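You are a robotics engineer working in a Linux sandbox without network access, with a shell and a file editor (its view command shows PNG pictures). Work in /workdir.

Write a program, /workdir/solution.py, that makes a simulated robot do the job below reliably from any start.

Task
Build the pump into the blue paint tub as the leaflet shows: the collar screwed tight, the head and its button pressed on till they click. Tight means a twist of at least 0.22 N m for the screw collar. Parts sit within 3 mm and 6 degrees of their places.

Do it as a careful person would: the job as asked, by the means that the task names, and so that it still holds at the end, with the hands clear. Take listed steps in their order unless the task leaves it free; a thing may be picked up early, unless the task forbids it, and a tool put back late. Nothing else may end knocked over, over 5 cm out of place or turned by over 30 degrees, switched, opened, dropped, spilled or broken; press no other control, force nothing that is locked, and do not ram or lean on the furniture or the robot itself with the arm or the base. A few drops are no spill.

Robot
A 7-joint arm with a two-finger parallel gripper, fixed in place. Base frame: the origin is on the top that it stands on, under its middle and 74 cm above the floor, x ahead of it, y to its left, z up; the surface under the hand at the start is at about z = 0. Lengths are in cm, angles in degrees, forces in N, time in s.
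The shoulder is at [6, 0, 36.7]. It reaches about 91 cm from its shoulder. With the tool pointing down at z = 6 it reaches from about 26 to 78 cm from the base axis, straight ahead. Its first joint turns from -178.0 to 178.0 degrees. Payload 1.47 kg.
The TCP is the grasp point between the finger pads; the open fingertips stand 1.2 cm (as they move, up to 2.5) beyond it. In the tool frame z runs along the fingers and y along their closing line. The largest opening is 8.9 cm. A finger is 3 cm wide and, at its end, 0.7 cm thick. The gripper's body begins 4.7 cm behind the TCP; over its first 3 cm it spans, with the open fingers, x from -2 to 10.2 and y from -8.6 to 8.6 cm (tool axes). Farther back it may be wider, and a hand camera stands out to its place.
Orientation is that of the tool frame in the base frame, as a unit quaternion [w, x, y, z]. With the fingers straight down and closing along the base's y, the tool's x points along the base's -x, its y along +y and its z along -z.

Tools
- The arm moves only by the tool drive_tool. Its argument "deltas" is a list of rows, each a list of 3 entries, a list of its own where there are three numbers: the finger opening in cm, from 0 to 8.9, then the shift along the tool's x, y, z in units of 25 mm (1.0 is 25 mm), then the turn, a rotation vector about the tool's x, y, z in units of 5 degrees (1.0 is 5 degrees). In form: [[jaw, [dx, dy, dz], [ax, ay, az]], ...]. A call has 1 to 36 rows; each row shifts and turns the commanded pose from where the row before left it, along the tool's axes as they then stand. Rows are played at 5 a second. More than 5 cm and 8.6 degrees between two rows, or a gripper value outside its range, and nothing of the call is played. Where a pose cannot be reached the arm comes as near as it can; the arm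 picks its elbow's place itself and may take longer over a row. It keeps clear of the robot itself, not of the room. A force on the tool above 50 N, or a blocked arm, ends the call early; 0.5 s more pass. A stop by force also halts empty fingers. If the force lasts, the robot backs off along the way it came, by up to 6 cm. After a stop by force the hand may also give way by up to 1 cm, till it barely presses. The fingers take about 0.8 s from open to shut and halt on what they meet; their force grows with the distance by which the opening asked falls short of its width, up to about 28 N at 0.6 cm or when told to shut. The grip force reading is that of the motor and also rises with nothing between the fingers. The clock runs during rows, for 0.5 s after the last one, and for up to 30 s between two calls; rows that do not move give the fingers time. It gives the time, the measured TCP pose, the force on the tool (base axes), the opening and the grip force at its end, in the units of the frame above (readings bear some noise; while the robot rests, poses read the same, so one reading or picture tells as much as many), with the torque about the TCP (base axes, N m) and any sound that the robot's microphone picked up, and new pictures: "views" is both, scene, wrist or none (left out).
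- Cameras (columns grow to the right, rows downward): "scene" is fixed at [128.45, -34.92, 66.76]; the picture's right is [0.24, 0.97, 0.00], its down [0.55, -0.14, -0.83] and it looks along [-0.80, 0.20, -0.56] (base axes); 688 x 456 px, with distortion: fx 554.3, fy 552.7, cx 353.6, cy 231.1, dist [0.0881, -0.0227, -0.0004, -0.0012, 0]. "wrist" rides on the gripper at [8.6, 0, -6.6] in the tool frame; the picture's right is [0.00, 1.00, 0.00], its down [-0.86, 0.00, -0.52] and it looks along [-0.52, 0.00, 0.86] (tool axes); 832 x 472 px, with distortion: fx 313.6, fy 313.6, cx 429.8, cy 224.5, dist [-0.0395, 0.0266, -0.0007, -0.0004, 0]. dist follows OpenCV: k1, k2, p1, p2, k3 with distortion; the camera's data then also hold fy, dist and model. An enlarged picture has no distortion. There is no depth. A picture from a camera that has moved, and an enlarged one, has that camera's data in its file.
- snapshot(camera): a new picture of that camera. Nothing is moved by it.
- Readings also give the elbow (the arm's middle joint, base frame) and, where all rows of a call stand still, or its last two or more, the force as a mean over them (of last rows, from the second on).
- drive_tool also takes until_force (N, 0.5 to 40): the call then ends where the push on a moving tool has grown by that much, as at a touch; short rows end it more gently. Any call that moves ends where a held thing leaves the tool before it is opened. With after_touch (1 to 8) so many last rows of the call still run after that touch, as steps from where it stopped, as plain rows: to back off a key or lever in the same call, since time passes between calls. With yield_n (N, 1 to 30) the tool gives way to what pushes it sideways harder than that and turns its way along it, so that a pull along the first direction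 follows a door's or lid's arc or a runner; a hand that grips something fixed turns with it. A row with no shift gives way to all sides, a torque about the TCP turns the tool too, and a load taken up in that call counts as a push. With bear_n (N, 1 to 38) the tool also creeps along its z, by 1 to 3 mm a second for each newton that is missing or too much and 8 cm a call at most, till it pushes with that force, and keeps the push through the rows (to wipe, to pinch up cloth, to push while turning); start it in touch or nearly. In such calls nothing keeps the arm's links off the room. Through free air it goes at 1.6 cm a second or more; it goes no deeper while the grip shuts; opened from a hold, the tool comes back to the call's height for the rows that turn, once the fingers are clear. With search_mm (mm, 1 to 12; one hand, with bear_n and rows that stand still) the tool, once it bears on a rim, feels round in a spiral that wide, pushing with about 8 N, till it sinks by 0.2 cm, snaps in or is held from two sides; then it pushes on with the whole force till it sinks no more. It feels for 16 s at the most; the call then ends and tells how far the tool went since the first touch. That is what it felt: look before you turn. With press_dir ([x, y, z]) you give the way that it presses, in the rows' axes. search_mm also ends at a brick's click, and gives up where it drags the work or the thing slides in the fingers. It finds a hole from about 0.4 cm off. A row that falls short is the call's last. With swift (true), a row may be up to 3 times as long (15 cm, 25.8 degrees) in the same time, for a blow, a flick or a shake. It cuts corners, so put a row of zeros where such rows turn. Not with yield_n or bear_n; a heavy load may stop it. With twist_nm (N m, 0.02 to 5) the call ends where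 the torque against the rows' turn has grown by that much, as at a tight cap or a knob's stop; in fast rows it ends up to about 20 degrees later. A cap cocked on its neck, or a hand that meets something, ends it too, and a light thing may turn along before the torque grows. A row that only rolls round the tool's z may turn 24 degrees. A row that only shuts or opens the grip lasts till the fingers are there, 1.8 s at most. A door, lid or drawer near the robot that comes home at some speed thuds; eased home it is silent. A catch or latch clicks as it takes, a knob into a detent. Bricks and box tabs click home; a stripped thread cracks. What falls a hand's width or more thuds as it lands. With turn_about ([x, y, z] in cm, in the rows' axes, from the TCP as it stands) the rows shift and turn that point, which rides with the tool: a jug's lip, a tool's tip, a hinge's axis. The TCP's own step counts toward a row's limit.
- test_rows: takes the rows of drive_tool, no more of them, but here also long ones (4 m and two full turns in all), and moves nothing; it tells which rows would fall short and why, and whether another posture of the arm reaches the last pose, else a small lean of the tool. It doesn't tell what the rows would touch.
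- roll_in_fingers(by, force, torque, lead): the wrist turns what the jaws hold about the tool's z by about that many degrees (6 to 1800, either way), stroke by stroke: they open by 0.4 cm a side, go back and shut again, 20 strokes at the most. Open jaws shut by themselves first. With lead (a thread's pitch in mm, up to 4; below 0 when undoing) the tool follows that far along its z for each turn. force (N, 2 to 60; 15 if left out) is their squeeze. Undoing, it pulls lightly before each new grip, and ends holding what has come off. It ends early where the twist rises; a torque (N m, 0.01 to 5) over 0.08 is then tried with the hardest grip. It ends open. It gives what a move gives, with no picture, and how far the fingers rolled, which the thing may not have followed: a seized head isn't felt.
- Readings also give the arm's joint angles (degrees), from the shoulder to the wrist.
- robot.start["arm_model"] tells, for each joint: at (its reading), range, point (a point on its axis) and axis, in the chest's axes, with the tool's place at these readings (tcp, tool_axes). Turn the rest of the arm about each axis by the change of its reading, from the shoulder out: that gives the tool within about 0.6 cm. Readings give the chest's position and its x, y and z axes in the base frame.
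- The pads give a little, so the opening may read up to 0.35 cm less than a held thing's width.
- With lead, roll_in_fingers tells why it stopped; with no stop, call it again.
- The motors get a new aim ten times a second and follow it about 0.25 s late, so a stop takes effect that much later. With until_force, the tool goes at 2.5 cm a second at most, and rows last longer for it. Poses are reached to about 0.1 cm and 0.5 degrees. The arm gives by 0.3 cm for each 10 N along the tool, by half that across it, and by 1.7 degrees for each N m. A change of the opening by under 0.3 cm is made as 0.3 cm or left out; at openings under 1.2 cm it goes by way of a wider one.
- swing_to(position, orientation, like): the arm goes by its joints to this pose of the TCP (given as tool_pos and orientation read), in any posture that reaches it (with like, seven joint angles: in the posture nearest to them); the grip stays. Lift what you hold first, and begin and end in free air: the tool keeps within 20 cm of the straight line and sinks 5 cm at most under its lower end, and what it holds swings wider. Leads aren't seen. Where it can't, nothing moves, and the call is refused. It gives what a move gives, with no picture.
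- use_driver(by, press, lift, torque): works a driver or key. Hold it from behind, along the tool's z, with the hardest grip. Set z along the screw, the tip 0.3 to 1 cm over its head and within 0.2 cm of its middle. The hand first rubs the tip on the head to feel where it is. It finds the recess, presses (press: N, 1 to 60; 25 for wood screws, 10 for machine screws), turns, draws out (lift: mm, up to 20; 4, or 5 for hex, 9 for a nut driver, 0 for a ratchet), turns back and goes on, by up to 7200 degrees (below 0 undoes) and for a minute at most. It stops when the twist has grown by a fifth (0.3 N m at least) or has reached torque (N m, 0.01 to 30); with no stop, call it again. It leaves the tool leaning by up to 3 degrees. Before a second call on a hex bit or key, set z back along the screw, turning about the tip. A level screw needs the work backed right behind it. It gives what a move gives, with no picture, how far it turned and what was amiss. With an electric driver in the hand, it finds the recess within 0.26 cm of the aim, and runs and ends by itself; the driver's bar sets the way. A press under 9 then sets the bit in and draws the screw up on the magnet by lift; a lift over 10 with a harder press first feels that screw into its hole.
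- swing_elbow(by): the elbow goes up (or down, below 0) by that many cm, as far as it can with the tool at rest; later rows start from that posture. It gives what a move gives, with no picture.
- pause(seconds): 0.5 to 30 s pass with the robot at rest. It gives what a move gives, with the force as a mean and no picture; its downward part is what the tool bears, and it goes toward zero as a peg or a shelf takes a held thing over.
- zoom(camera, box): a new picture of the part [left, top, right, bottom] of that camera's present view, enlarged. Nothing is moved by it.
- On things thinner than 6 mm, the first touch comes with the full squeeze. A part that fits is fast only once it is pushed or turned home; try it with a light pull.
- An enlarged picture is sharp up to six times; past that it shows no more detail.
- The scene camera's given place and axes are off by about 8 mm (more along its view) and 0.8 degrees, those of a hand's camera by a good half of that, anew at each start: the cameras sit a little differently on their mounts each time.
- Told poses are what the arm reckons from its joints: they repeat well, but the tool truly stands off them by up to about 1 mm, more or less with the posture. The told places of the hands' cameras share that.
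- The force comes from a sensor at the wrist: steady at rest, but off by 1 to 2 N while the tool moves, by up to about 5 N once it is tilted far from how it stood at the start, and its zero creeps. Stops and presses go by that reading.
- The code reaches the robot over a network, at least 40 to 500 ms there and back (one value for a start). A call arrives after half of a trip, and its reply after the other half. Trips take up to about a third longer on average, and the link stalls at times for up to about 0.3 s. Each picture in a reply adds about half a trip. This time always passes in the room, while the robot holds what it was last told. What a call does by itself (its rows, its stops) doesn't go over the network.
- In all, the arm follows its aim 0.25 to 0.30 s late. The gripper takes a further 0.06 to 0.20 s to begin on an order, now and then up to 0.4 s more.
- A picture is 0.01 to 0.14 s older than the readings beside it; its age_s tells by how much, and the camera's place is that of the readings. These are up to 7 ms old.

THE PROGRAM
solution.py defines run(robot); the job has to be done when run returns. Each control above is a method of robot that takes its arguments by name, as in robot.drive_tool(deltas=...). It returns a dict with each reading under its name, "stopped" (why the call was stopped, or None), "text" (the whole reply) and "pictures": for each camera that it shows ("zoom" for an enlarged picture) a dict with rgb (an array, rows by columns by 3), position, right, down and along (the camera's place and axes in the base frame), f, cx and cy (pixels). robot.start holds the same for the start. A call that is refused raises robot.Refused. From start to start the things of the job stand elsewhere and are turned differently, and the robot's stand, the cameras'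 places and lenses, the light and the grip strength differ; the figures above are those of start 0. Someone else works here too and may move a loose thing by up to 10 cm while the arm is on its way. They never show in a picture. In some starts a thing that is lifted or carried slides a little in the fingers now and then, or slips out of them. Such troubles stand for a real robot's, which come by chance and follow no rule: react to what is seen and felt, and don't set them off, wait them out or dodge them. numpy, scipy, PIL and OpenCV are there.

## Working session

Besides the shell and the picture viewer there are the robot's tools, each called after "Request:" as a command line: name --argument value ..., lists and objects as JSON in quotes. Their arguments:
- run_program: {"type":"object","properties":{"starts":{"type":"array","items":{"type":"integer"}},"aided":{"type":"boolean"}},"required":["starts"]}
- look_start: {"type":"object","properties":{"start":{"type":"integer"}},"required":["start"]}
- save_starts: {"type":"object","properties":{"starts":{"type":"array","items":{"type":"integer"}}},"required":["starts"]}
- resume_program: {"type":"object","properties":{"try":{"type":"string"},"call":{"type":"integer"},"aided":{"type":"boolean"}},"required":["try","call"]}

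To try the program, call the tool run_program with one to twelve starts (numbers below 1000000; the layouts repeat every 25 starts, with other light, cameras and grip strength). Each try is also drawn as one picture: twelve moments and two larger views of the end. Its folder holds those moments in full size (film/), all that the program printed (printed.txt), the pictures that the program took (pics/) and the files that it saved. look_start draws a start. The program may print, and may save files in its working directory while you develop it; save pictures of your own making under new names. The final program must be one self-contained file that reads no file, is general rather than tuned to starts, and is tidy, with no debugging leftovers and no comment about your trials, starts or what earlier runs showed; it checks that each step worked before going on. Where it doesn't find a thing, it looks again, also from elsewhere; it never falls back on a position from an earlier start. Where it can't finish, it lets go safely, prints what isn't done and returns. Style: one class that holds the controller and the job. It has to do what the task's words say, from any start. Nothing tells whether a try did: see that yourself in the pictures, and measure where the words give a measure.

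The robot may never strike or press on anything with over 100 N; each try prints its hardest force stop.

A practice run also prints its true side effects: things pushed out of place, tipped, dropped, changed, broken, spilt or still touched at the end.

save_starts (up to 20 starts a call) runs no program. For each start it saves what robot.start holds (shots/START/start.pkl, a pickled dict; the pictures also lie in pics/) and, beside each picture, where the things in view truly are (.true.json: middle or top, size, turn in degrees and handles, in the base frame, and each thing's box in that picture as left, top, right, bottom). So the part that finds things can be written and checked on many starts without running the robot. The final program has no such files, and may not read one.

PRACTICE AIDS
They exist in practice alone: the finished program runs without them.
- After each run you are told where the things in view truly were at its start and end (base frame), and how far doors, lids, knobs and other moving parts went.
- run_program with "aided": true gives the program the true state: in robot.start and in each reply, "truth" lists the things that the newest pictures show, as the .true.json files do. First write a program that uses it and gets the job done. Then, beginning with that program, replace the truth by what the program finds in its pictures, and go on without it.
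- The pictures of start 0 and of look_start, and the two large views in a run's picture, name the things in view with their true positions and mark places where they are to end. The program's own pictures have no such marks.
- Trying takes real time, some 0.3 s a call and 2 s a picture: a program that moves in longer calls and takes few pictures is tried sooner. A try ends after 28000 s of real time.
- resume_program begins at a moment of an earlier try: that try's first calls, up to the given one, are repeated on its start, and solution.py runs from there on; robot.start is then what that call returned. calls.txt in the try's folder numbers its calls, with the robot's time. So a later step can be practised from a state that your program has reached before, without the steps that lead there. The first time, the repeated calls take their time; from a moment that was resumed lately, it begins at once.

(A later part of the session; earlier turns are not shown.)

View /workdir/viz/m0.png

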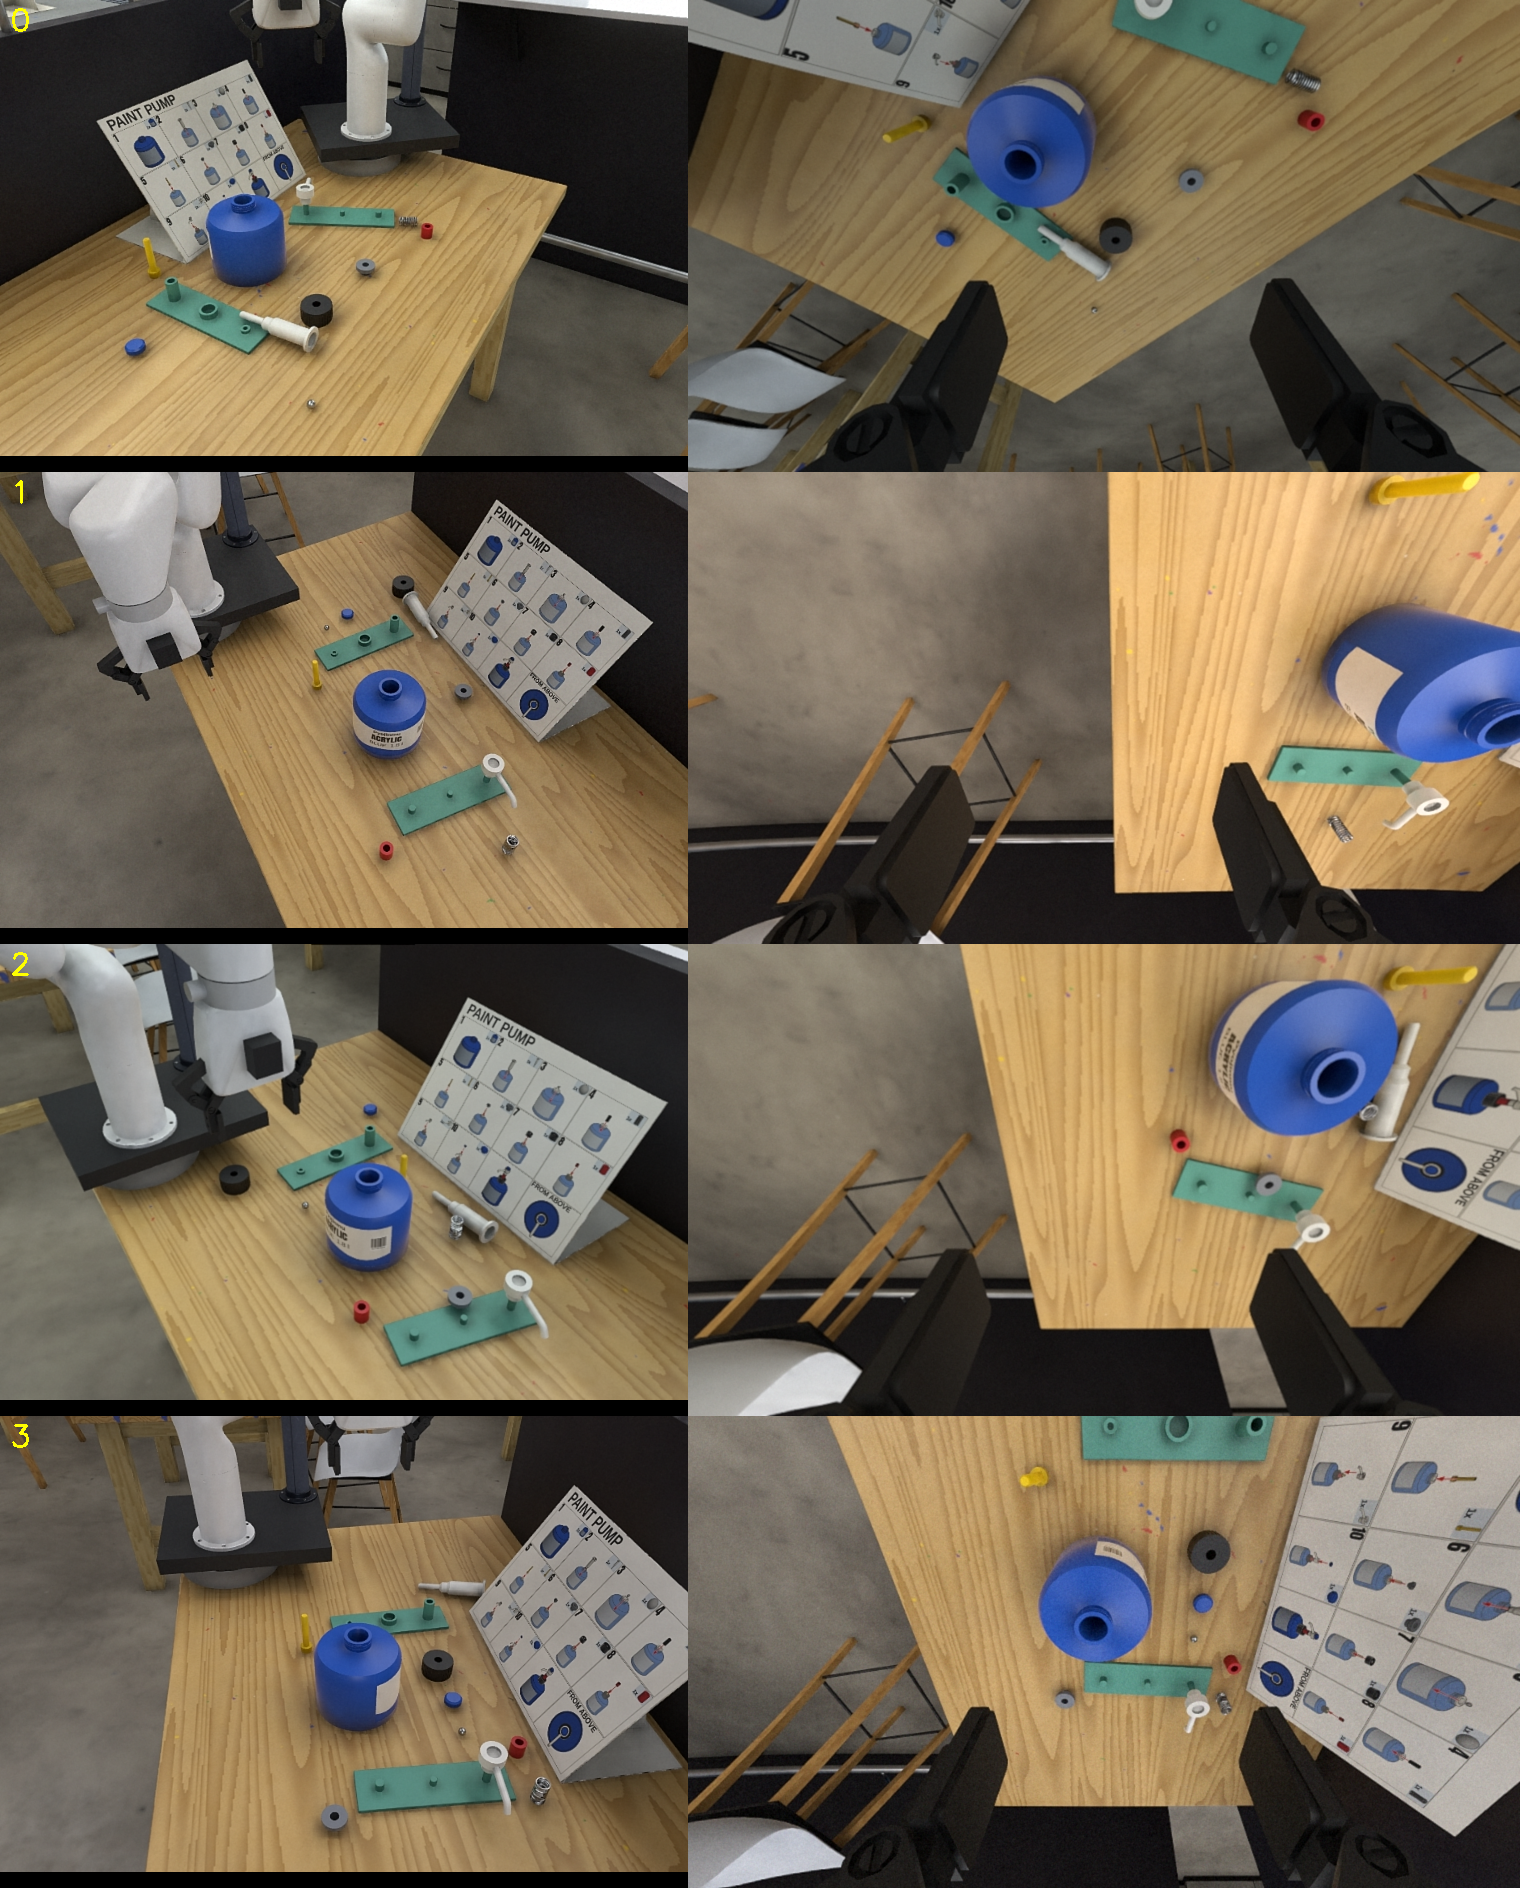

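View /workdir/viz/m1.png

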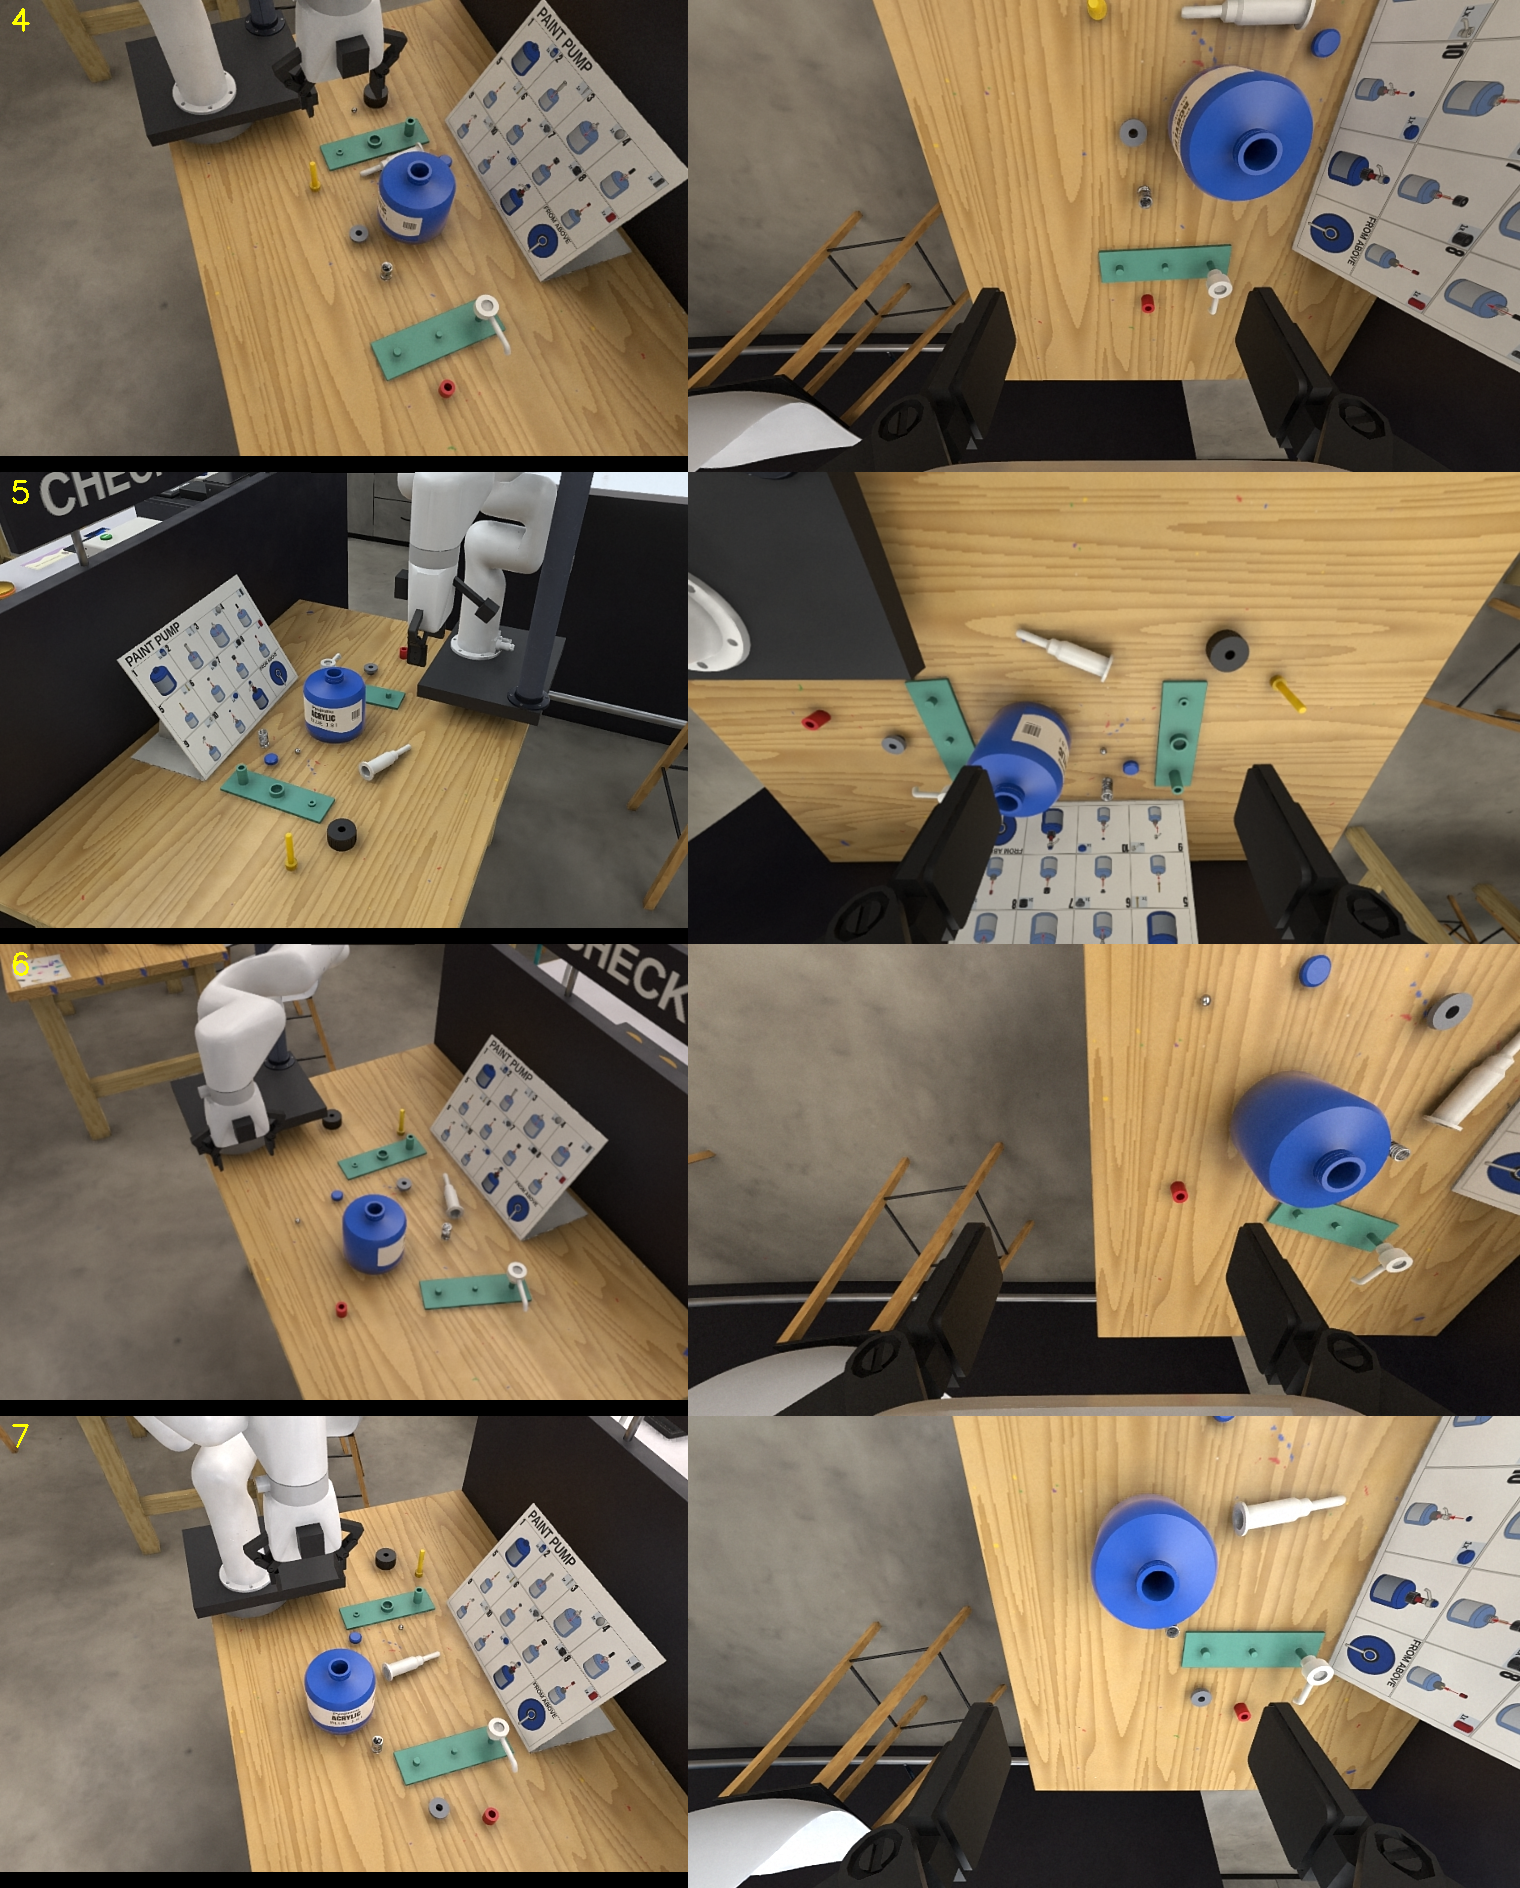

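View /workdir/viz/m2.png

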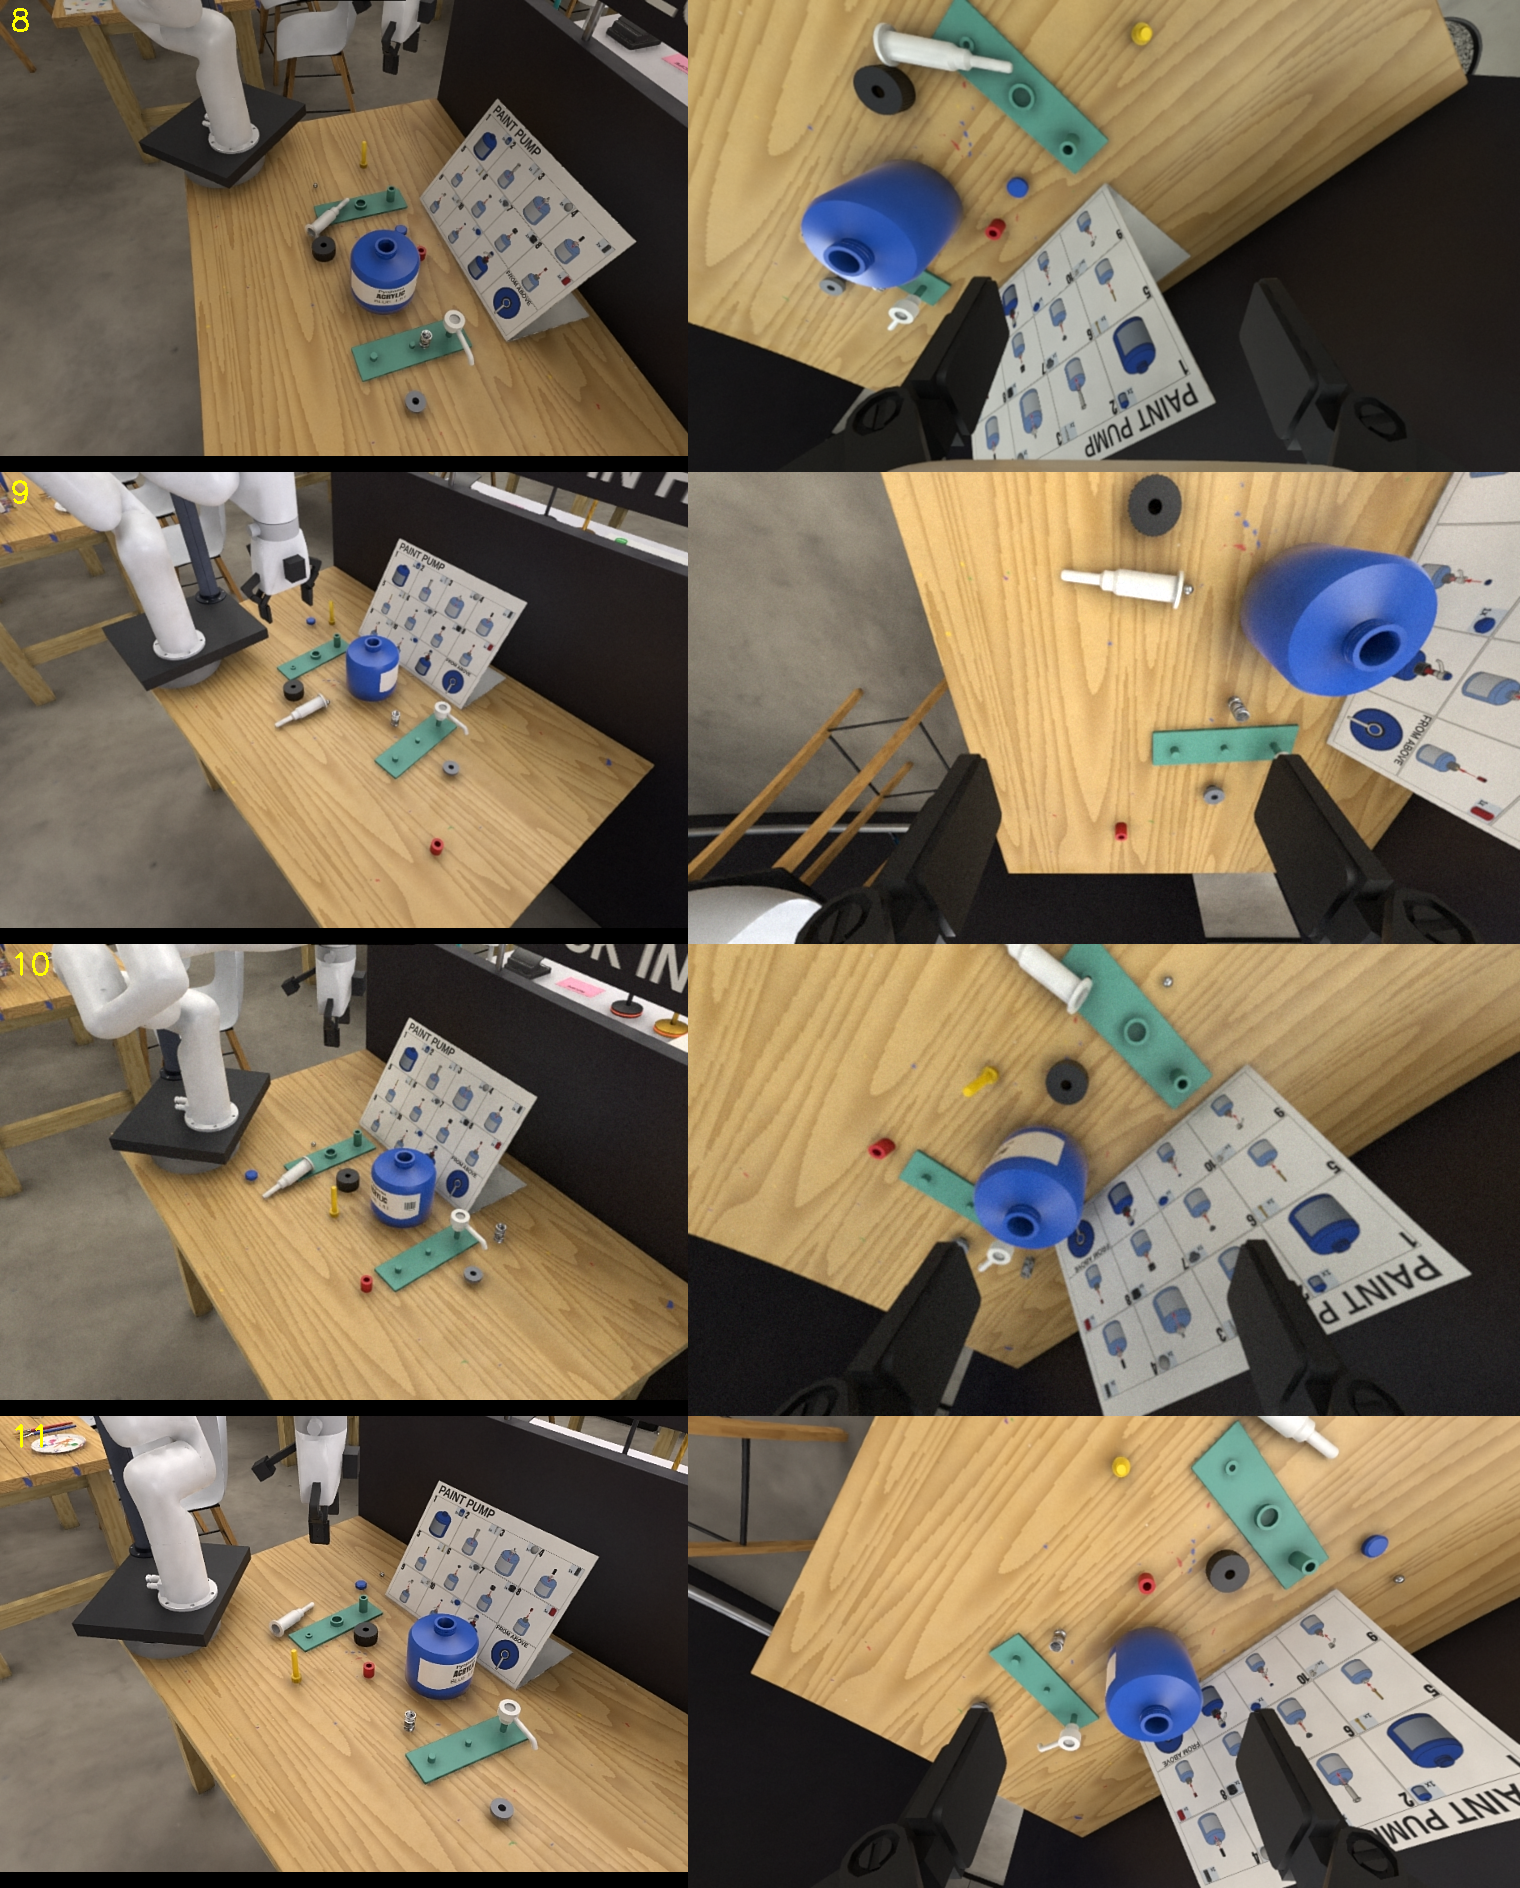

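```bash
cd /workdir; python3 - <<'E'
import json, numpy as np
T={}
for s in range(20):
    t={}
    for c in ('wrist','scene'):
        for x in json.load(open(f'shots/{s}/pics/000_{c}.true.json'))['things']: t[x['name']]=x
    T[s]=t
names=sorted({n for t in T.values() for n in t})
print(names)
for n in names:
    print('==',n, {tuple(T[s][n]['size']) for s in T if n in T[s]})
    out=[]
    for s in T:
        if n in T[s]:
            x=T[s][n]; c=x['centre']
            out.append(f"{s}:({c[0]:.0f},{c[1]:.0f},{c[2]}) r{np.hypot(c[0],c[1]):.0f} y{x['yaw']:.0f} t{x['tilt']}")
        else: out.append(f"{s}:--")
    print(' | '.join(out))
E
```

```text
['blue button', 'blue paint tub', 'guide bush', 'leaflet', 'lock sleeve', 'peg rack', 'pump barrel', 'pump head', 'pump piston', 'pump spring', 'screw collar', 'valve ball', 'well rack']
== blue button {(3.0, 3.0, 1.7)}
0:(59,-52,0.9) r79 y-86 t0 | 1:(18,32,0.9) r37 y52 t0 | 2:(13,46,0.9) r48 y41 t0 | 3:(51,37,0.9) r63 y157 t0 | 4:(33,43,0.9) r54 y-143 t0 | 5:(37,49,0.9) r61 y-3 t0 | 6:(36,15,0.9) r39 y94 t0 | 7:(25,21,0.9) r32 y88 t0 | 8:(54,-1,0.9) r54 y57 t0 | 9:(8,40,0.9) r41 y50 t0 | 10:(18,-9,0.9) r20 y-76 t0 | 11:(42,22,0.9) r47 y-35 t0 | 12:(24,-5,0.9) r25 y30 t0 | 13:(18,12,0.9) r21 y73 t0 | 14:(39,31,0.9) r49 y18 t0 | 15:(34,13,0.9) r37 y-43 t0 | 16:(7,28,0.9) r29 y45 t0 | 17:(32,26,0.9) r41 y-157 t0 | 18:(37,18,0.9) r41 y-54 t0 | 19:(9,27,0.9) r29 y-61 t0
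== blue paint tub {(14.0, 14.0, 15.0)}
0:(41,-33,7.5) r52 y-64 t0 | 1:(52,23,7.5) r57 y56 t0 | 2:(44,24,7.5) r50 y4 t0 | 3:(48,21,7.5) r52 y-173 t0 | 4:(42,32,7.5) r53 y-7 t0 | 5:(30,31,7.5) r43 y-178 t0 | 6:(54,16,7.5) r56 y153 t0 | 7:(41,12,7.5) r43 y84 t0 | 8:(57,-17,7.5) r60 y38 t0 | 9:(42,36,7.5) r55 y148 t0 | 10:(54,-12,7.5) r56 y-45 t0 | 11:(62,-9,7.5) r63 y44 t0 | 12:(58,-7,7.5) r58 y137 t0 | 13:(45,18,7.5) r48 y-7 t0 | 14:(38,16,7.5) r41 y61 t0 | 15:(50,-16,7.5) r53 y-52 t0 | 16:(48,31,7.5) r57 y-152 t0 | 17:(45,8,7.5) r46 y-89 t0 | 18:(42,30,7.5) r51 y-5 t0 | 19:(44,21,7.5) r49 y148 t0
== guide bush {(3.7, 3.7, 2.0)}
0:(48,-12,1.0) r50 y-126 t0 | 1:(52,42,1.0) r67 y155 t0 | 2:(63,28,1.8) r69 y-33 t0 | 3:(70,14,1.0) r72 y1 t0 | 4:(44,20,1.0) r48 y-93 t0 | 5:(31,8,1.0) r32 y80 t0 | 6:(40,31,1.0) r50 y-39 t0 | 7:(68,24,1.0) r72 y59 t0 | 8:(73,-36,1.0) r82 y-25 t0 | 9:(75,31,1.0) r81 y-169 t0 | 10:(71,-30,1.0) r77 y74 t0 | 11:(73,-40,1.0) r83 y-64 t0 | 12:(79,-28,1.0) r84 y165 t0 | 13:(53,-10,1.0) r54 y10 t0 | 14:(45,33,1.0) r56 y26 t0 | 15:(62,-10,1.0) r63 y-165 t0 | 16:(74,22,1.0) r77 y93 t0 | 17:(46,29,1.0) r54 y106 t0 | 18:(55,32,1.0) r64 y-163 t0 | 19:(75,16,1.0) r77 y10 t0
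== leaflet {(42.0, 19.3, 26.5)}
0:(16,-37,13.3) r40 y137 t0 | 1:-- | 2:-- | 3:-- | 4:-- | 5:-- | 6:-- | 7:-- | 8:(76,5,13.3) r76 y-43 t0 | 9:-- | 10:(60,9,13.3) r61 y-45 t0 | 11:-- | 12:-- | 13:(48,43,13.3) r64 y0 t0 | 14:(43,48,13.3) r64 y0 t0 | 15:(72,7,13.3) r73 y-49 t0 | 16:-- | 17:(52,52,13.3) r73 y3 t0 | 18:(43,58,13.3) r72 y0 t0 | 19:(48,43,13.3) r64 y0 t0
== lock sleeve {(2.4, 2.4, 2.6)}
0:(39,4,1.3) r40 y-55 t0 | 1:(74,9,1.3) r75 y-153 t0 | 2:(57,14,1.3) r58 y171 t0 | 3:(62,44,1.3) r76 y-82 t0 | 4:(76,23,1.3) r80 y138 t0 | 5:(26,-4,1.3) r26 y139 t0 | 6:(65,3,1.3) r65 y118 t0 | 7:(71,32,1.3) r78 y-164 t0 | 8:(61,-5,1.3) r61 y73 t0 | 9:(86,15,1.3) r87 y-59 t0 | 10:(51,-36,1.3) r62 y-136 t0 | 11:(48,-10,1.3) r49 y-15 t0 | 12:(82,-21,1.3) r85 y-22 t0 | 13:(75,-0,1.3) r75 y-23 t0 | 14:(43,3,1.3) r43 y-13 t0 | 15:(67,-34,1.3) r75 y-45 t0 | 16:(66,12,1.3) r67 y-179 t0 | 17:(42,21,1.3) r47 y-24 t0 | 18:(78,14,1.3) r80 y145 t0 | 19:(58,19,1.3) r61 y-26 t0
== peg rack {(7.0, 23.0, 5.3)}
0:(28,-11,2.7) r30 y163 t0 | 1:-- | 2:(66,26,2.7) r71 y-14 t0 | 3:-- | 4:-- | 5:-- | 6:-- | 7:-- | 8:-- | 9:(65,31,2.7) r72 y3 t0 | 10:-- | 11:-- | 12:-- | 13:-- | 14:-- | 15:-- | 16:(63,26,2.7) r68 y0 t0 | 17:-- | 18:(67,33,2.7) r75 y21 t0 | 19:--
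== pump barrel {(4.2, 4.2, 13.9)}
0:(61,-30,1.9) r68 y139 t89 | 1:(28,47,1.5) r55 y85 t85 | 2:(48,41,1.5) r64 y93 t85 | 3:(20,46,1.5) r50 y157 t85 | 4:(30,32,1.5) r44 y-178 t85 | 5:(14,39,1.5) r41 y158 t85 | 6:(47,40,1.5) r62 y69 t85 | 7:(36,31,1.5) r47 y9 t85 | 8:(37,-5,2.3) r38 y-10 t90 | 9:(39,14,1.5) r41 y176 t85 | 10:(27,-10,1.8) r29 y142 t80 | 11:(28,6,1.5) r29 y-27 t85 | 12:(36,-9,1.5) r37 y-21 t85 | 13:(58,24,1.5) r62 y-178 t85 | 14:(55,25,1.5) r60 y-149 t85 | 15:(35,-7,1.7) r35 y-134 t80 | 16:(2,34,1.5) r34 y-67 t85 | 17:(24,11,1.5) r26 y-93 t85 | 18:(31,43,1.5) r53 y62 t85 | 19:(43,-3,1.5) r43 y-177 t85
== pump head {(3.8, 10.1, 3.6)}
0:(23,-18,5.6) r29 y-107 t3 | 1:(74,33,5.6) r81 y85 t3 | 2:(71,33,5.6) r79 y76 t3 | 3:(70,37,5.6) r80 y86 t3 | 4:(70,34,5.6) r78 y93 t3 | 5:(39,15,5.6) r41 y4 t3 | 6:(78,38,5.6) r87 y71 t3 | 7:(61,39,5.6) r73 y90 t3 | 8:(76,-23,5.6) r80 y47 t3 | 9:(67,39,5.6) r78 y94 t3 | 10:(70,-22,5.6) r73 y47 t3 | 11:(76,-25,5.6) r80 y34 t3 | 12:(73,-16,5.6) r75 y49 t3 | 13:(72,26,5.6) r77 y85 t3 | 14:(70,27,5.6) r75 y85 t3 | 15:(74,-21,5.6) r77 y48 t3 | 16:(66,34,5.6) r74 y90 t3 | 17:(71,34,5.6) r79 y102 t3 | 18:(67,41,5.6) r79 y111 t3 | 19:(70,24,5.6) r74 y90 t3
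== pump piston {(2.2, 2.2, 8.5)}
0:(40,-50,4.3) r64 y-101 t0 | 1:(34,16,4.3) r38 y-106 t0 | 2:(37,37,4.3) r52 y-3 t0 | 3:(33,14,4.3) r36 y43 t0 | 4:(30,15,4.3) r33 y-104 t0 | 5:(20,72,4.3) r74 y-136 t0 | 6:(22,40,4.3) r45 y-50 t0 | 7:(9,43,4.3) r44 y-109 t0 | 8:(35,17,4.3) r39 y88 t0 | 9:(12,45,4.3) r47 y16 t0 | 10:(40,-17,4.3) r44 y-93 t0 | 11:(32,-14,4.3) r35 y-92 t0 | 12:(46,0,4.3) r46 y-133 t0 | 13:(31,19,5.1) r37 y98 t0 | 14:(50,11,4.3) r52 y90 t0 | 15:(26,9,4.3) r28 y-161 t0 | 16:(22,22,5.1) r31 y135 t0 | 17:(24,23,5.1) r34 y78 t0 | 18:(13,51,4.3) r53 y79 t0 | 19:(60,23,4.3) r64 y91 t0
== pump spring {(2.1, 2.1, 4.0)}
0:(34,2,1.0) r34 y162 t90 | 1:(84,29,2.0) r88 y119 t0 | 2:(51,37,2.0) r64 y47 t0 | 3:(71,44,2.0) r83 y7 t0 | 4:(53,22,2.0) r57 y41 t0 | 5:(42,44,2.0) r61 y107 t0 | 6:(57,33,2.0) r66 y-49 t0 | 7:(53,17,2.0) r55 y103 t0 | 8:(70,-25,2.8) r75 y26 t0 | 9:(56,31,2.0) r65 y-19 t0 | 10:(76,-18,2.0) r78 y-104 t0 | 11:(57,-24,2.0) r62 y-52 t0 | 12:(40,-34,2.0) r53 y-152 t0 | 13:(50,-2,2.0) r50 y83 t0 | 14:(73,18,2.0) r75 y169 t0 | 15:(41,-5,2.0) r42 y54 t0 | 16:(50,10,2.0) r51 y99 t0 | 17:(54,30,2.0) r61 y174 t0 | 18:(55,21,2.0) r59 y-86 t0 | 19:(74,39,2.0) r83 y-143 t0
== screw collar {(5.4, 5.4, 3.0)}
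0:(58,-23,1.5) r63 y-138 t0 | 1:(17,48,1.5) r51 y-4 t0 | 2:(19,11,1.5) r22 y-15 t0 | 3:(43,37,1.5) r56 y-1 t0 | 4:(11,36,1.5) r38 y-159 t0 | 5:(14,62,1.5) r64 y-62 t0 | 6:(10,24,1.5) r26 y-160 t0 | 7:(2,36,1.5) r36 y74 t0 | 8:(41,-15,1.5) r43 y-37 t0 | 9:(31,18,1.5) r36 y-92 t0 | 10:(41,-7,1.5) r41 y-45 t0 | 11:(46,2,1.5) r46 y54 t0 | 12:(45,-16,1.5) r48 y-127 t0 | 13:(27,27,1.5) r38 y152 t0 | 14:(13,32,1.5) r34 y-58 t0 | 15:(50,4,1.5) r50 y31 t0 | 16:(43,12,1.5) r44 y-96 t0 | 17:(14,41,1.5) r43 y133 t0 | 18:(44,8,1.5) r44 y159 t0 | 19:(17,16,1.5) r24 y140 t0
== valve ball {(1.3, 1.3, 1.3)}
0:(77,-28,0.7) r81 y-174 t0 | 1:(19,25,0.7) r32 y-131 t0 | 2:(31,19,0.7) r37 y38 t0 | 3:(58,37,0.7) r68 y91 t0 | 4:(12,30,0.7) r33 y166 t0 | 5:(33,44,0.7) r55 y0 t0 | 6:(39,3,0.7) r39 y-45 t0 | 7:(25,32,0.7) r41 y91 t0 | 8:(28,3,0.7) r28 y-41 t0 | 9:(40,22,0.7) r46 y171 t58 | 10:(29,6,0.7) r30 y-9 t0 | 11:(47,28,0.7) r55 y27 t0 | 12:(27,4,0.7) r27 y54 t0 | 13:(58,8,0.7) r58 y94 t0 | 14:(30,30,0.7) r43 y177 t0 | 15:(41,3,1.5) r41 y-168 t0 | 16:(35,14,0.7) r37 y-78 t0 | 17:(39,37,0.7) r54 y2 t0 | 18:-- | 19:(20,29,0.7) r35 y-36 t0
== well rack {(7.0, 23.0, 4.8)}
0:-- | 1:-- | 2:-- | 3:(28,31,2.4) r42 y0 t0 | 4:(23,31,2.4) r39 y0 t0 | 5:-- | 6:-- | 7:-- | 8:(42,2,2.4) r42 y-45 t0 | 9:(23,31,2.4) r39 y0 t0 | 10:(35,2,2.4) r35 y-45 t0 | 11:(38,6,2.4) r39 y-45 t0 | 12:(38,6,2.4) r39 y-45 t0 | 13:(29,10,2.4) r30 y1 t0 | 14:(23,21,2.4) r31 y0 t0 | 15:(38,4,2.4) r38 y-48 t0 | 16:(25,26,2.4) r36 y3 t0 | 17:(23,28,2.4) r36 y3 t0 | 18:(23,31,2.4) r39 y0 t0 | 19:(28,16,2.4) r32 y0 t0
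```

```bash
cd /workdir; python3 - <<'E'
import cv2, numpy as np, pickle
ims=[]
for s in range(12,20):
    d=pickle.load(open(f'shots/{s}/start.pkl','rb'))
    a=d['pictures']['scene']['rgb'][:,:,::-1].copy()
    cv2.putText(a,str(s),(10,30),0,1,(0,255,255),2)
    ims.append(a)
cv2.imwrite('viz/m3.png',np.vstack([np.hstack(ims[i:i+2]) for i in range(0,8,2)]))
for s in range(20):
    d=pickle.load(open(f'shots/{s}/start.pkl','rb'))
    w=d['pictures']['wrist']; print(s,w['rgb'].shape,w['f'],w['fy'],w['cx'],w['cy'],w['dist'],w['model'], d['pictures']['scene']['rgb'].shape,d['pictures']['scene']['f'],d['pictures']['scene']['model'])
E
cat > solution.py <<'E'
import json, numpy as np
def run(robot):
    t={x['name']:x for x in robot.start['truth']}
    p=robot.start['pictures']['scene']
    print(dir(robot))
    W,H=688,456
    import sys; print(sys.version)
    for x0,y0 in [(440,60),(520,90),(580,130),(400,130),(470,170),(520,200),(440,190),(490,240)]:
        r=robot.zoom(camera='scene', box=[x0,y0,x0+108,y0+72])
E
```

```text
0 (472, 832, 3) 313.6 313.6 429.8 224.5 [-0.0395  0.0266 -0.0007 -0.0004  0.    ] radial (456, 688, 3) 554.3 radial
1 (472, 832, 3) 313.6 313.6 429.8 224.5 [-0.0395  0.0266 -0.0007 -0.0004  0.    ] radial (456, 688, 3) 531.9 radial
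2 (472, 832, 3) 313.6 313.6 429.8 224.5 [-0.0395  0.0266 -0.0007 -0.0004  0.    ] radial (456, 688, 3) 604.4 radial
3 (472, 832, 3) 313.6 313.6 429.8 224.5 [-0.0395  0.0266 -0.0007 -0.0004  0.    ] radial (456, 688, 3) 555.5 radial
4 (472, 832, 3) 313.6 313.6 429.8 224.5 [-0.0395  0.0266 -0.0007 -0.0004  0.    ] radial (456, 688, 3) 517.0 radial
5 (472, 832, 3) 313.6 313.6 429.8 224.5 [-0.0395  0.0266 -0.0007 -0.0004  0.    ] radial (456, 688, 3) 604.4 radial
6 (472, 832, 3) 313.6 313.6 429.8 224.5 [-0.0395  0.0266 -0.0007 -0.0004  0.    ] radial (456, 688, 3) 604.4 radial
7 (472, 832, 3) 313.6 313.6 429.8 224.5 [-0.0395  0.0266 -0.0007 -0.0004  0.    ] radial (456, 688, 3) 477.6 radial
8 (472, 832, 3) 313.6 313.6 429.8 224.5 [-0.0395  0.0266 -0.0007 -0.0004  0.    ] radial (456, 688, 3) 438.6 radial
9 (472, 832, 3) 313.6 313.6 429.8 224.5 [-0.0395  0.0266 -0.0007 -0.0004  0.    ] radial (456, 688, 3) 419.4 radial
10 (472, 832, 3) 313.6 313.6 429.8 224.5 [-0.0395  0.0266 -0.0007 -0.0004  0.    ] radial (456, 688, 3) 604.4 radial
11 (472, 832, 3) 313.6 313.6 429.8 224.5 [-0.0395  0.0266 -0.0007 -0.0004  0.    ] radial (456, 688, 3) 533.1 radial
12 (472, 832, 3) 313.6 313.6 429.8 224.5 [-0.0395  0.0266 -0.0007 -0.0004  0.    ] radial (456, 688, 3) 527.9 radial
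13 (472, 832, 3) 313.6 313.6 429.8 224.5 [-0.0395  0.0266 -0.0007 -0.0004  0.    ] radial (456, 688, 3) 424.4 radial
14 (472, 832, 3) 313.6 313.6 429.8 224.5 [-0.0395  0.0266 -0.0007 -0.0004  0.    ] radial (456, 688, 3) 589.4 radial
15 (472, 832, 3) 313.6 313.6 429.8 224.5 [-0.0395  0.0266 -0.0007 -0.0004  0.    ] radial (456, 688, 3) 555.5 radial
16 (472, 832, 3) 313.6 313.6 429.8 224.5 [-0.0395  0.0266 -0.0007 -0.0004  0.    ] radial (456, 688, 3) 546.1 radial
17 (472, 832, 3) 313.6 313.6 429.8 224.5 [-0.0395  0.0266 -0.0007 -0.0004  0.    ] radial (456, 688, 3) 604.4 radial
18 (472, 832, 3) 313.6 313.6 429.8 224.5 [-0.0395  0.0266 -0.0007 -0.0004  0.    ] radial (456, 688, 3) 450.1 radial
19 (472, 832, 3) 313.6 313.6 429.8 224.5 [-0.0395  0.0266 -0.0007 -0.0004  0.    ] radial (456, 688, 3) 545.1 radial
```

View /workdir/viz/m3.png

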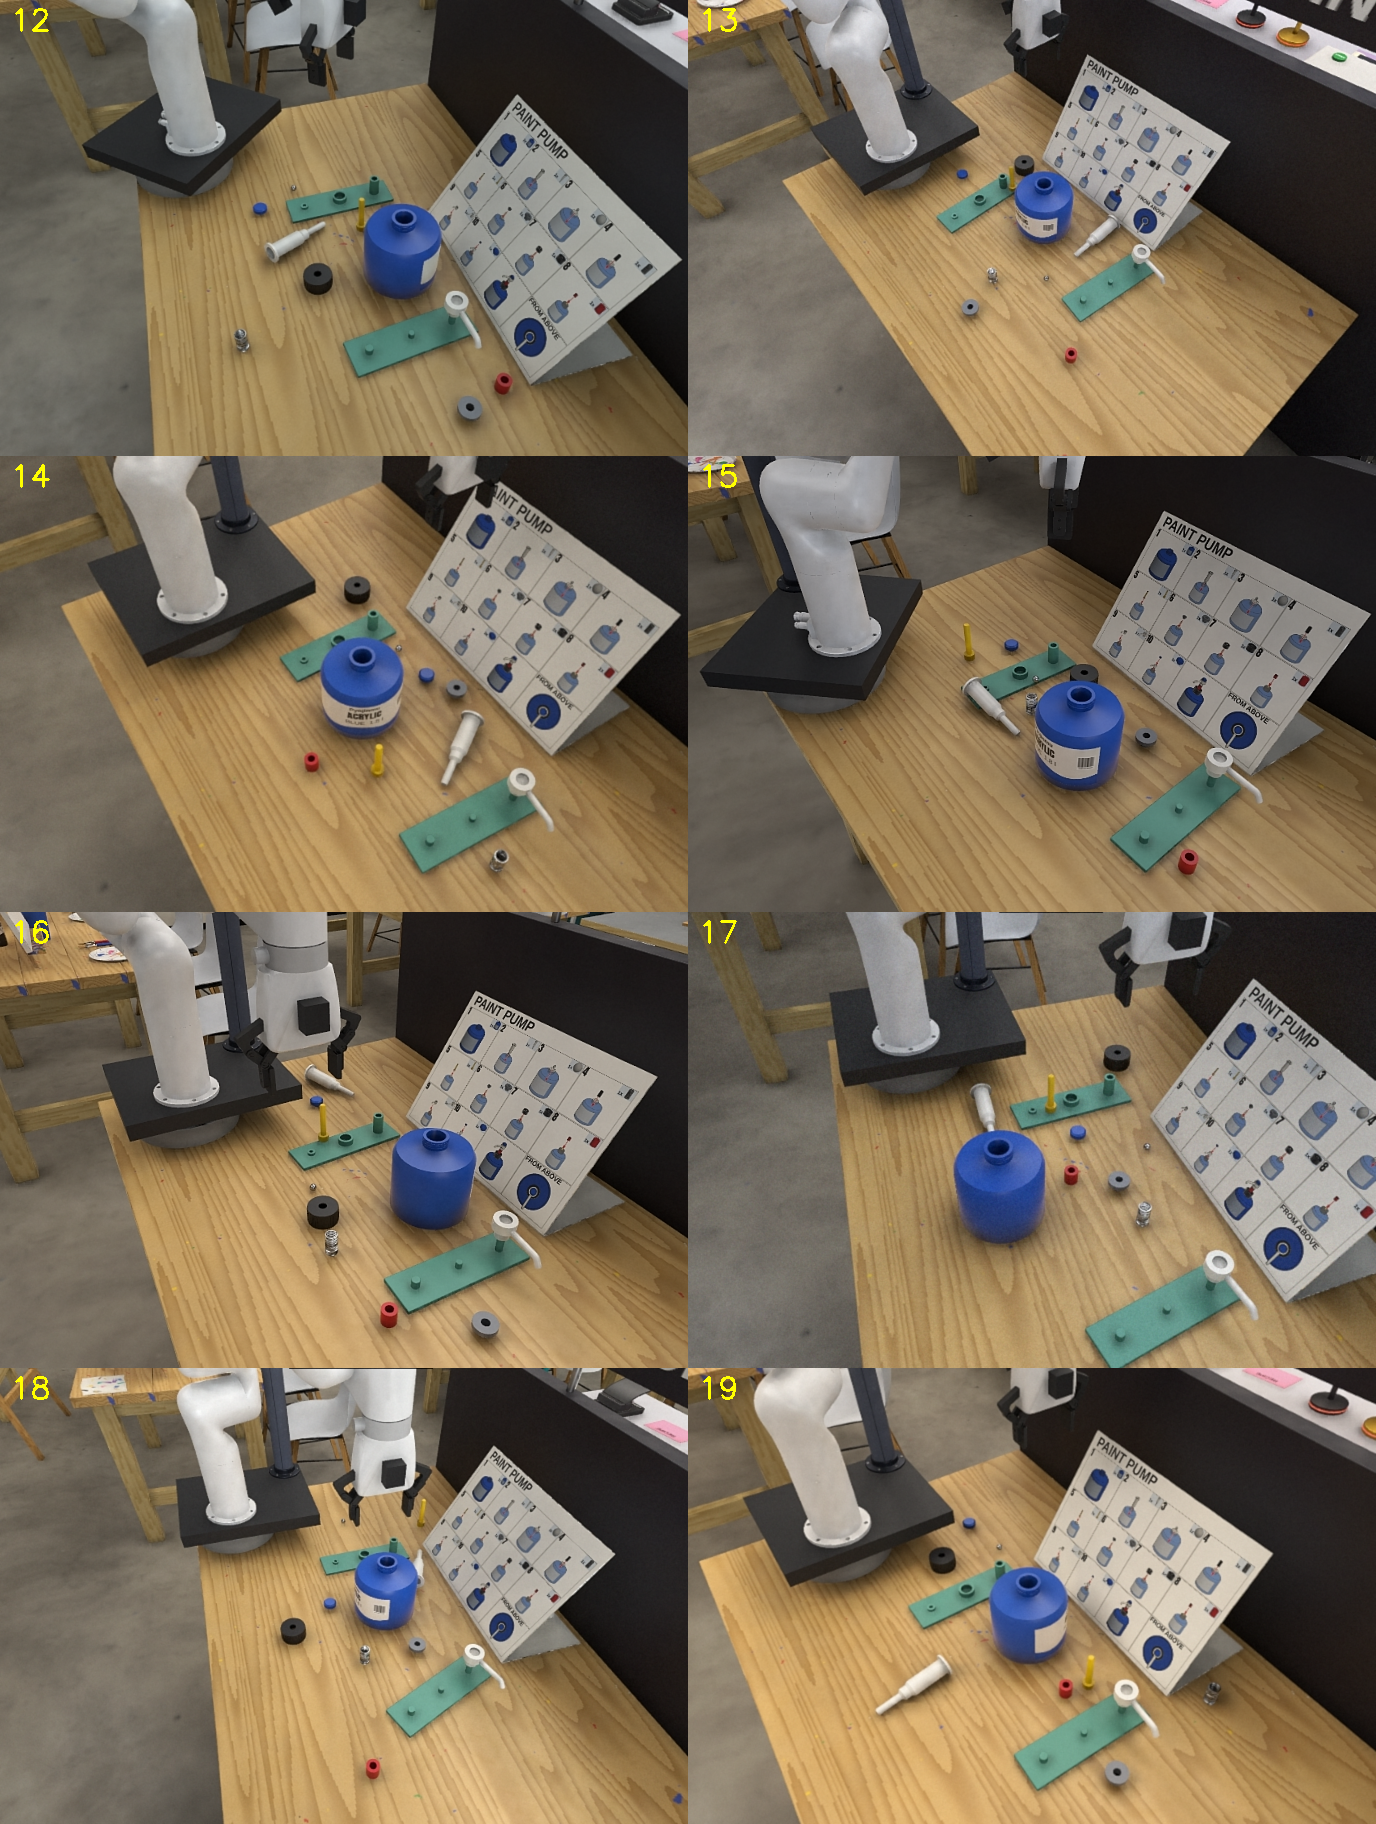

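```bash
cd /workdir; cat > solution.py <<'E'
import json, numpy as np
def run(robot):
    print(dir(robot))
    import sys; print(sys.version)
    for x0,y0 in [(430,70),(490,90),(545,110),(590,130),(410,120),(460,140),(510,165),(560,185),(400,160),(440,180),(470,205),(500,235)]:
        r=robot.zoom(camera='scene', box=[x0,y0,min(688,x0+108),y0+80])
    print(r['pictures']['zoom'].keys(), r.keys())
E
```

```text
(no output)
```

Request:
run_program --starts '[15]'

```text
start 15: the program ran to its end; ended at 1 s after 12 calls; force stops 0; side effects: none; picture: runs/003_start15/film.png
truly, at the start (base frame, cm): blue paint tub middle [50.3, -15.6, 7.5], turned -52.0 degrees; pump barrel middle [34.6, -7.0, 1.7], turned -134.0 degrees; valve ball middle [40.9, 2.7, 1.5], turned -168.0 degrees; pump spring middle [41.2, -5.0, 2.0], turned 54.0 degrees; pump piston middle [26.3, 9.0, 4.3], turned -161.0 degrees; guide bush middle [62.0, -10.3, 1.0], turned -165.0 degrees; lock sleeve middle [67.4, -33.6, 1.3], turned -45.0 degrees; screw collar middle [50.2, 4.1, 1.5], turned 31.0 degrees; pump head middle [74.4, -20.8, 5.6], turned 48.0 degrees; blue button middle [34.3, 13.4, 0.9], turned -43.0 degrees; well rack middle [37.6, 4.3, 2.4], turned -48.0 degrees; leaflet middle [72.3, 6.6, 13.3], turned -49.0 degrees
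truly, at the end (base frame, cm): blue paint tub middle [50.3, -15.6, 7.5], turned -52.0 degrees; pump barrel middle [34.6, -7.0, 1.7], turned -134.0 degrees; valve ball middle [40.9, 2.7, 1.5], turned -168.0 degrees; pump spring middle [41.2, -5.0, 2.0], turned 54.0 degrees; pump piston middle [26.3, 9.0, 4.3], turned -161.0 degrees; guide bush middle [62.0, -10.3, 1.0], turned -165.0 degrees; lock sleeve middle [67.4, -33.6, 1.3], turned -45.0 degrees; screw collar middle [50.2, 4.1, 1.5], turned 31.0 degrees; pump head middle [74.4, -20.8, 5.6], turned 48.0 degrees; blue button middle [34.3, 13.4, 0.9], turned -43.0 degrees; well rack middle [37.6, 4.3, 2.4], turned -48.0 degrees; leaflet middle [72.3, 6.6, 13.3], turned -49.0 degrees
['Refused', '__class__', '__delattr__', '__dict__', '__dir__', '__doc__', '__eq__', '__firstlineno__', '__format__', '__ge__', '__getattr__', '__getattribute__', '__getstate__', '__gt__', '__hash__', '__init__', '__init_subclass__', '__le__', '__lt__', '__module__', '__ne__', '__new__', '__reduce__', '__reduce_ex__', '__repr__', '__setattr__', '__sizeof__', '__static_attributes__', '__str__', '__subclasshook__', '__weakref__', '_answer', '_n', 'start']
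3.13.15 (main, Aug  5 2026, 12:25:43) [GCC 15.3.0]
dict_keys(['position', 'right', 'down', 'along', 'f', 'cx', 'cy', 'age_s', 'rgb']) dict_keys(['stopped', 'text', '5.68 times; it has an f, cx and cy of its own', 'pictures'])
```

```bash
cd /workdir; python3 - <<'E'
import cv2, numpy as np, glob
fs=sorted(glob.glob('runs/003_start15/pics/*zoom.png'))
ims=[cv2.imread(f) for f in fs]
print([i.shape for i in ims])
ims=[cv2.resize(i,(688,456)) for i in ims]
cv2.imwrite('viz/l1.png',np.vstack([np.hstack(ims[i:i+2]) for i in range(0,8,2)]))
cv2.imwrite('viz/l2.png',np.vstack([np.hstack(ims[i:i+2]) for i in range(8,12,2)]))
E
```

```text
[(452, 688, 3), (452, 688, 3), (452, 688, 3), (452, 688, 3), (452, 688, 3), (452, 688, 3), (452, 688, 3), (452, 688, 3), (452, 688, 3), (452, 688, 3), (452, 688, 3), (452, 688, 3)]
```

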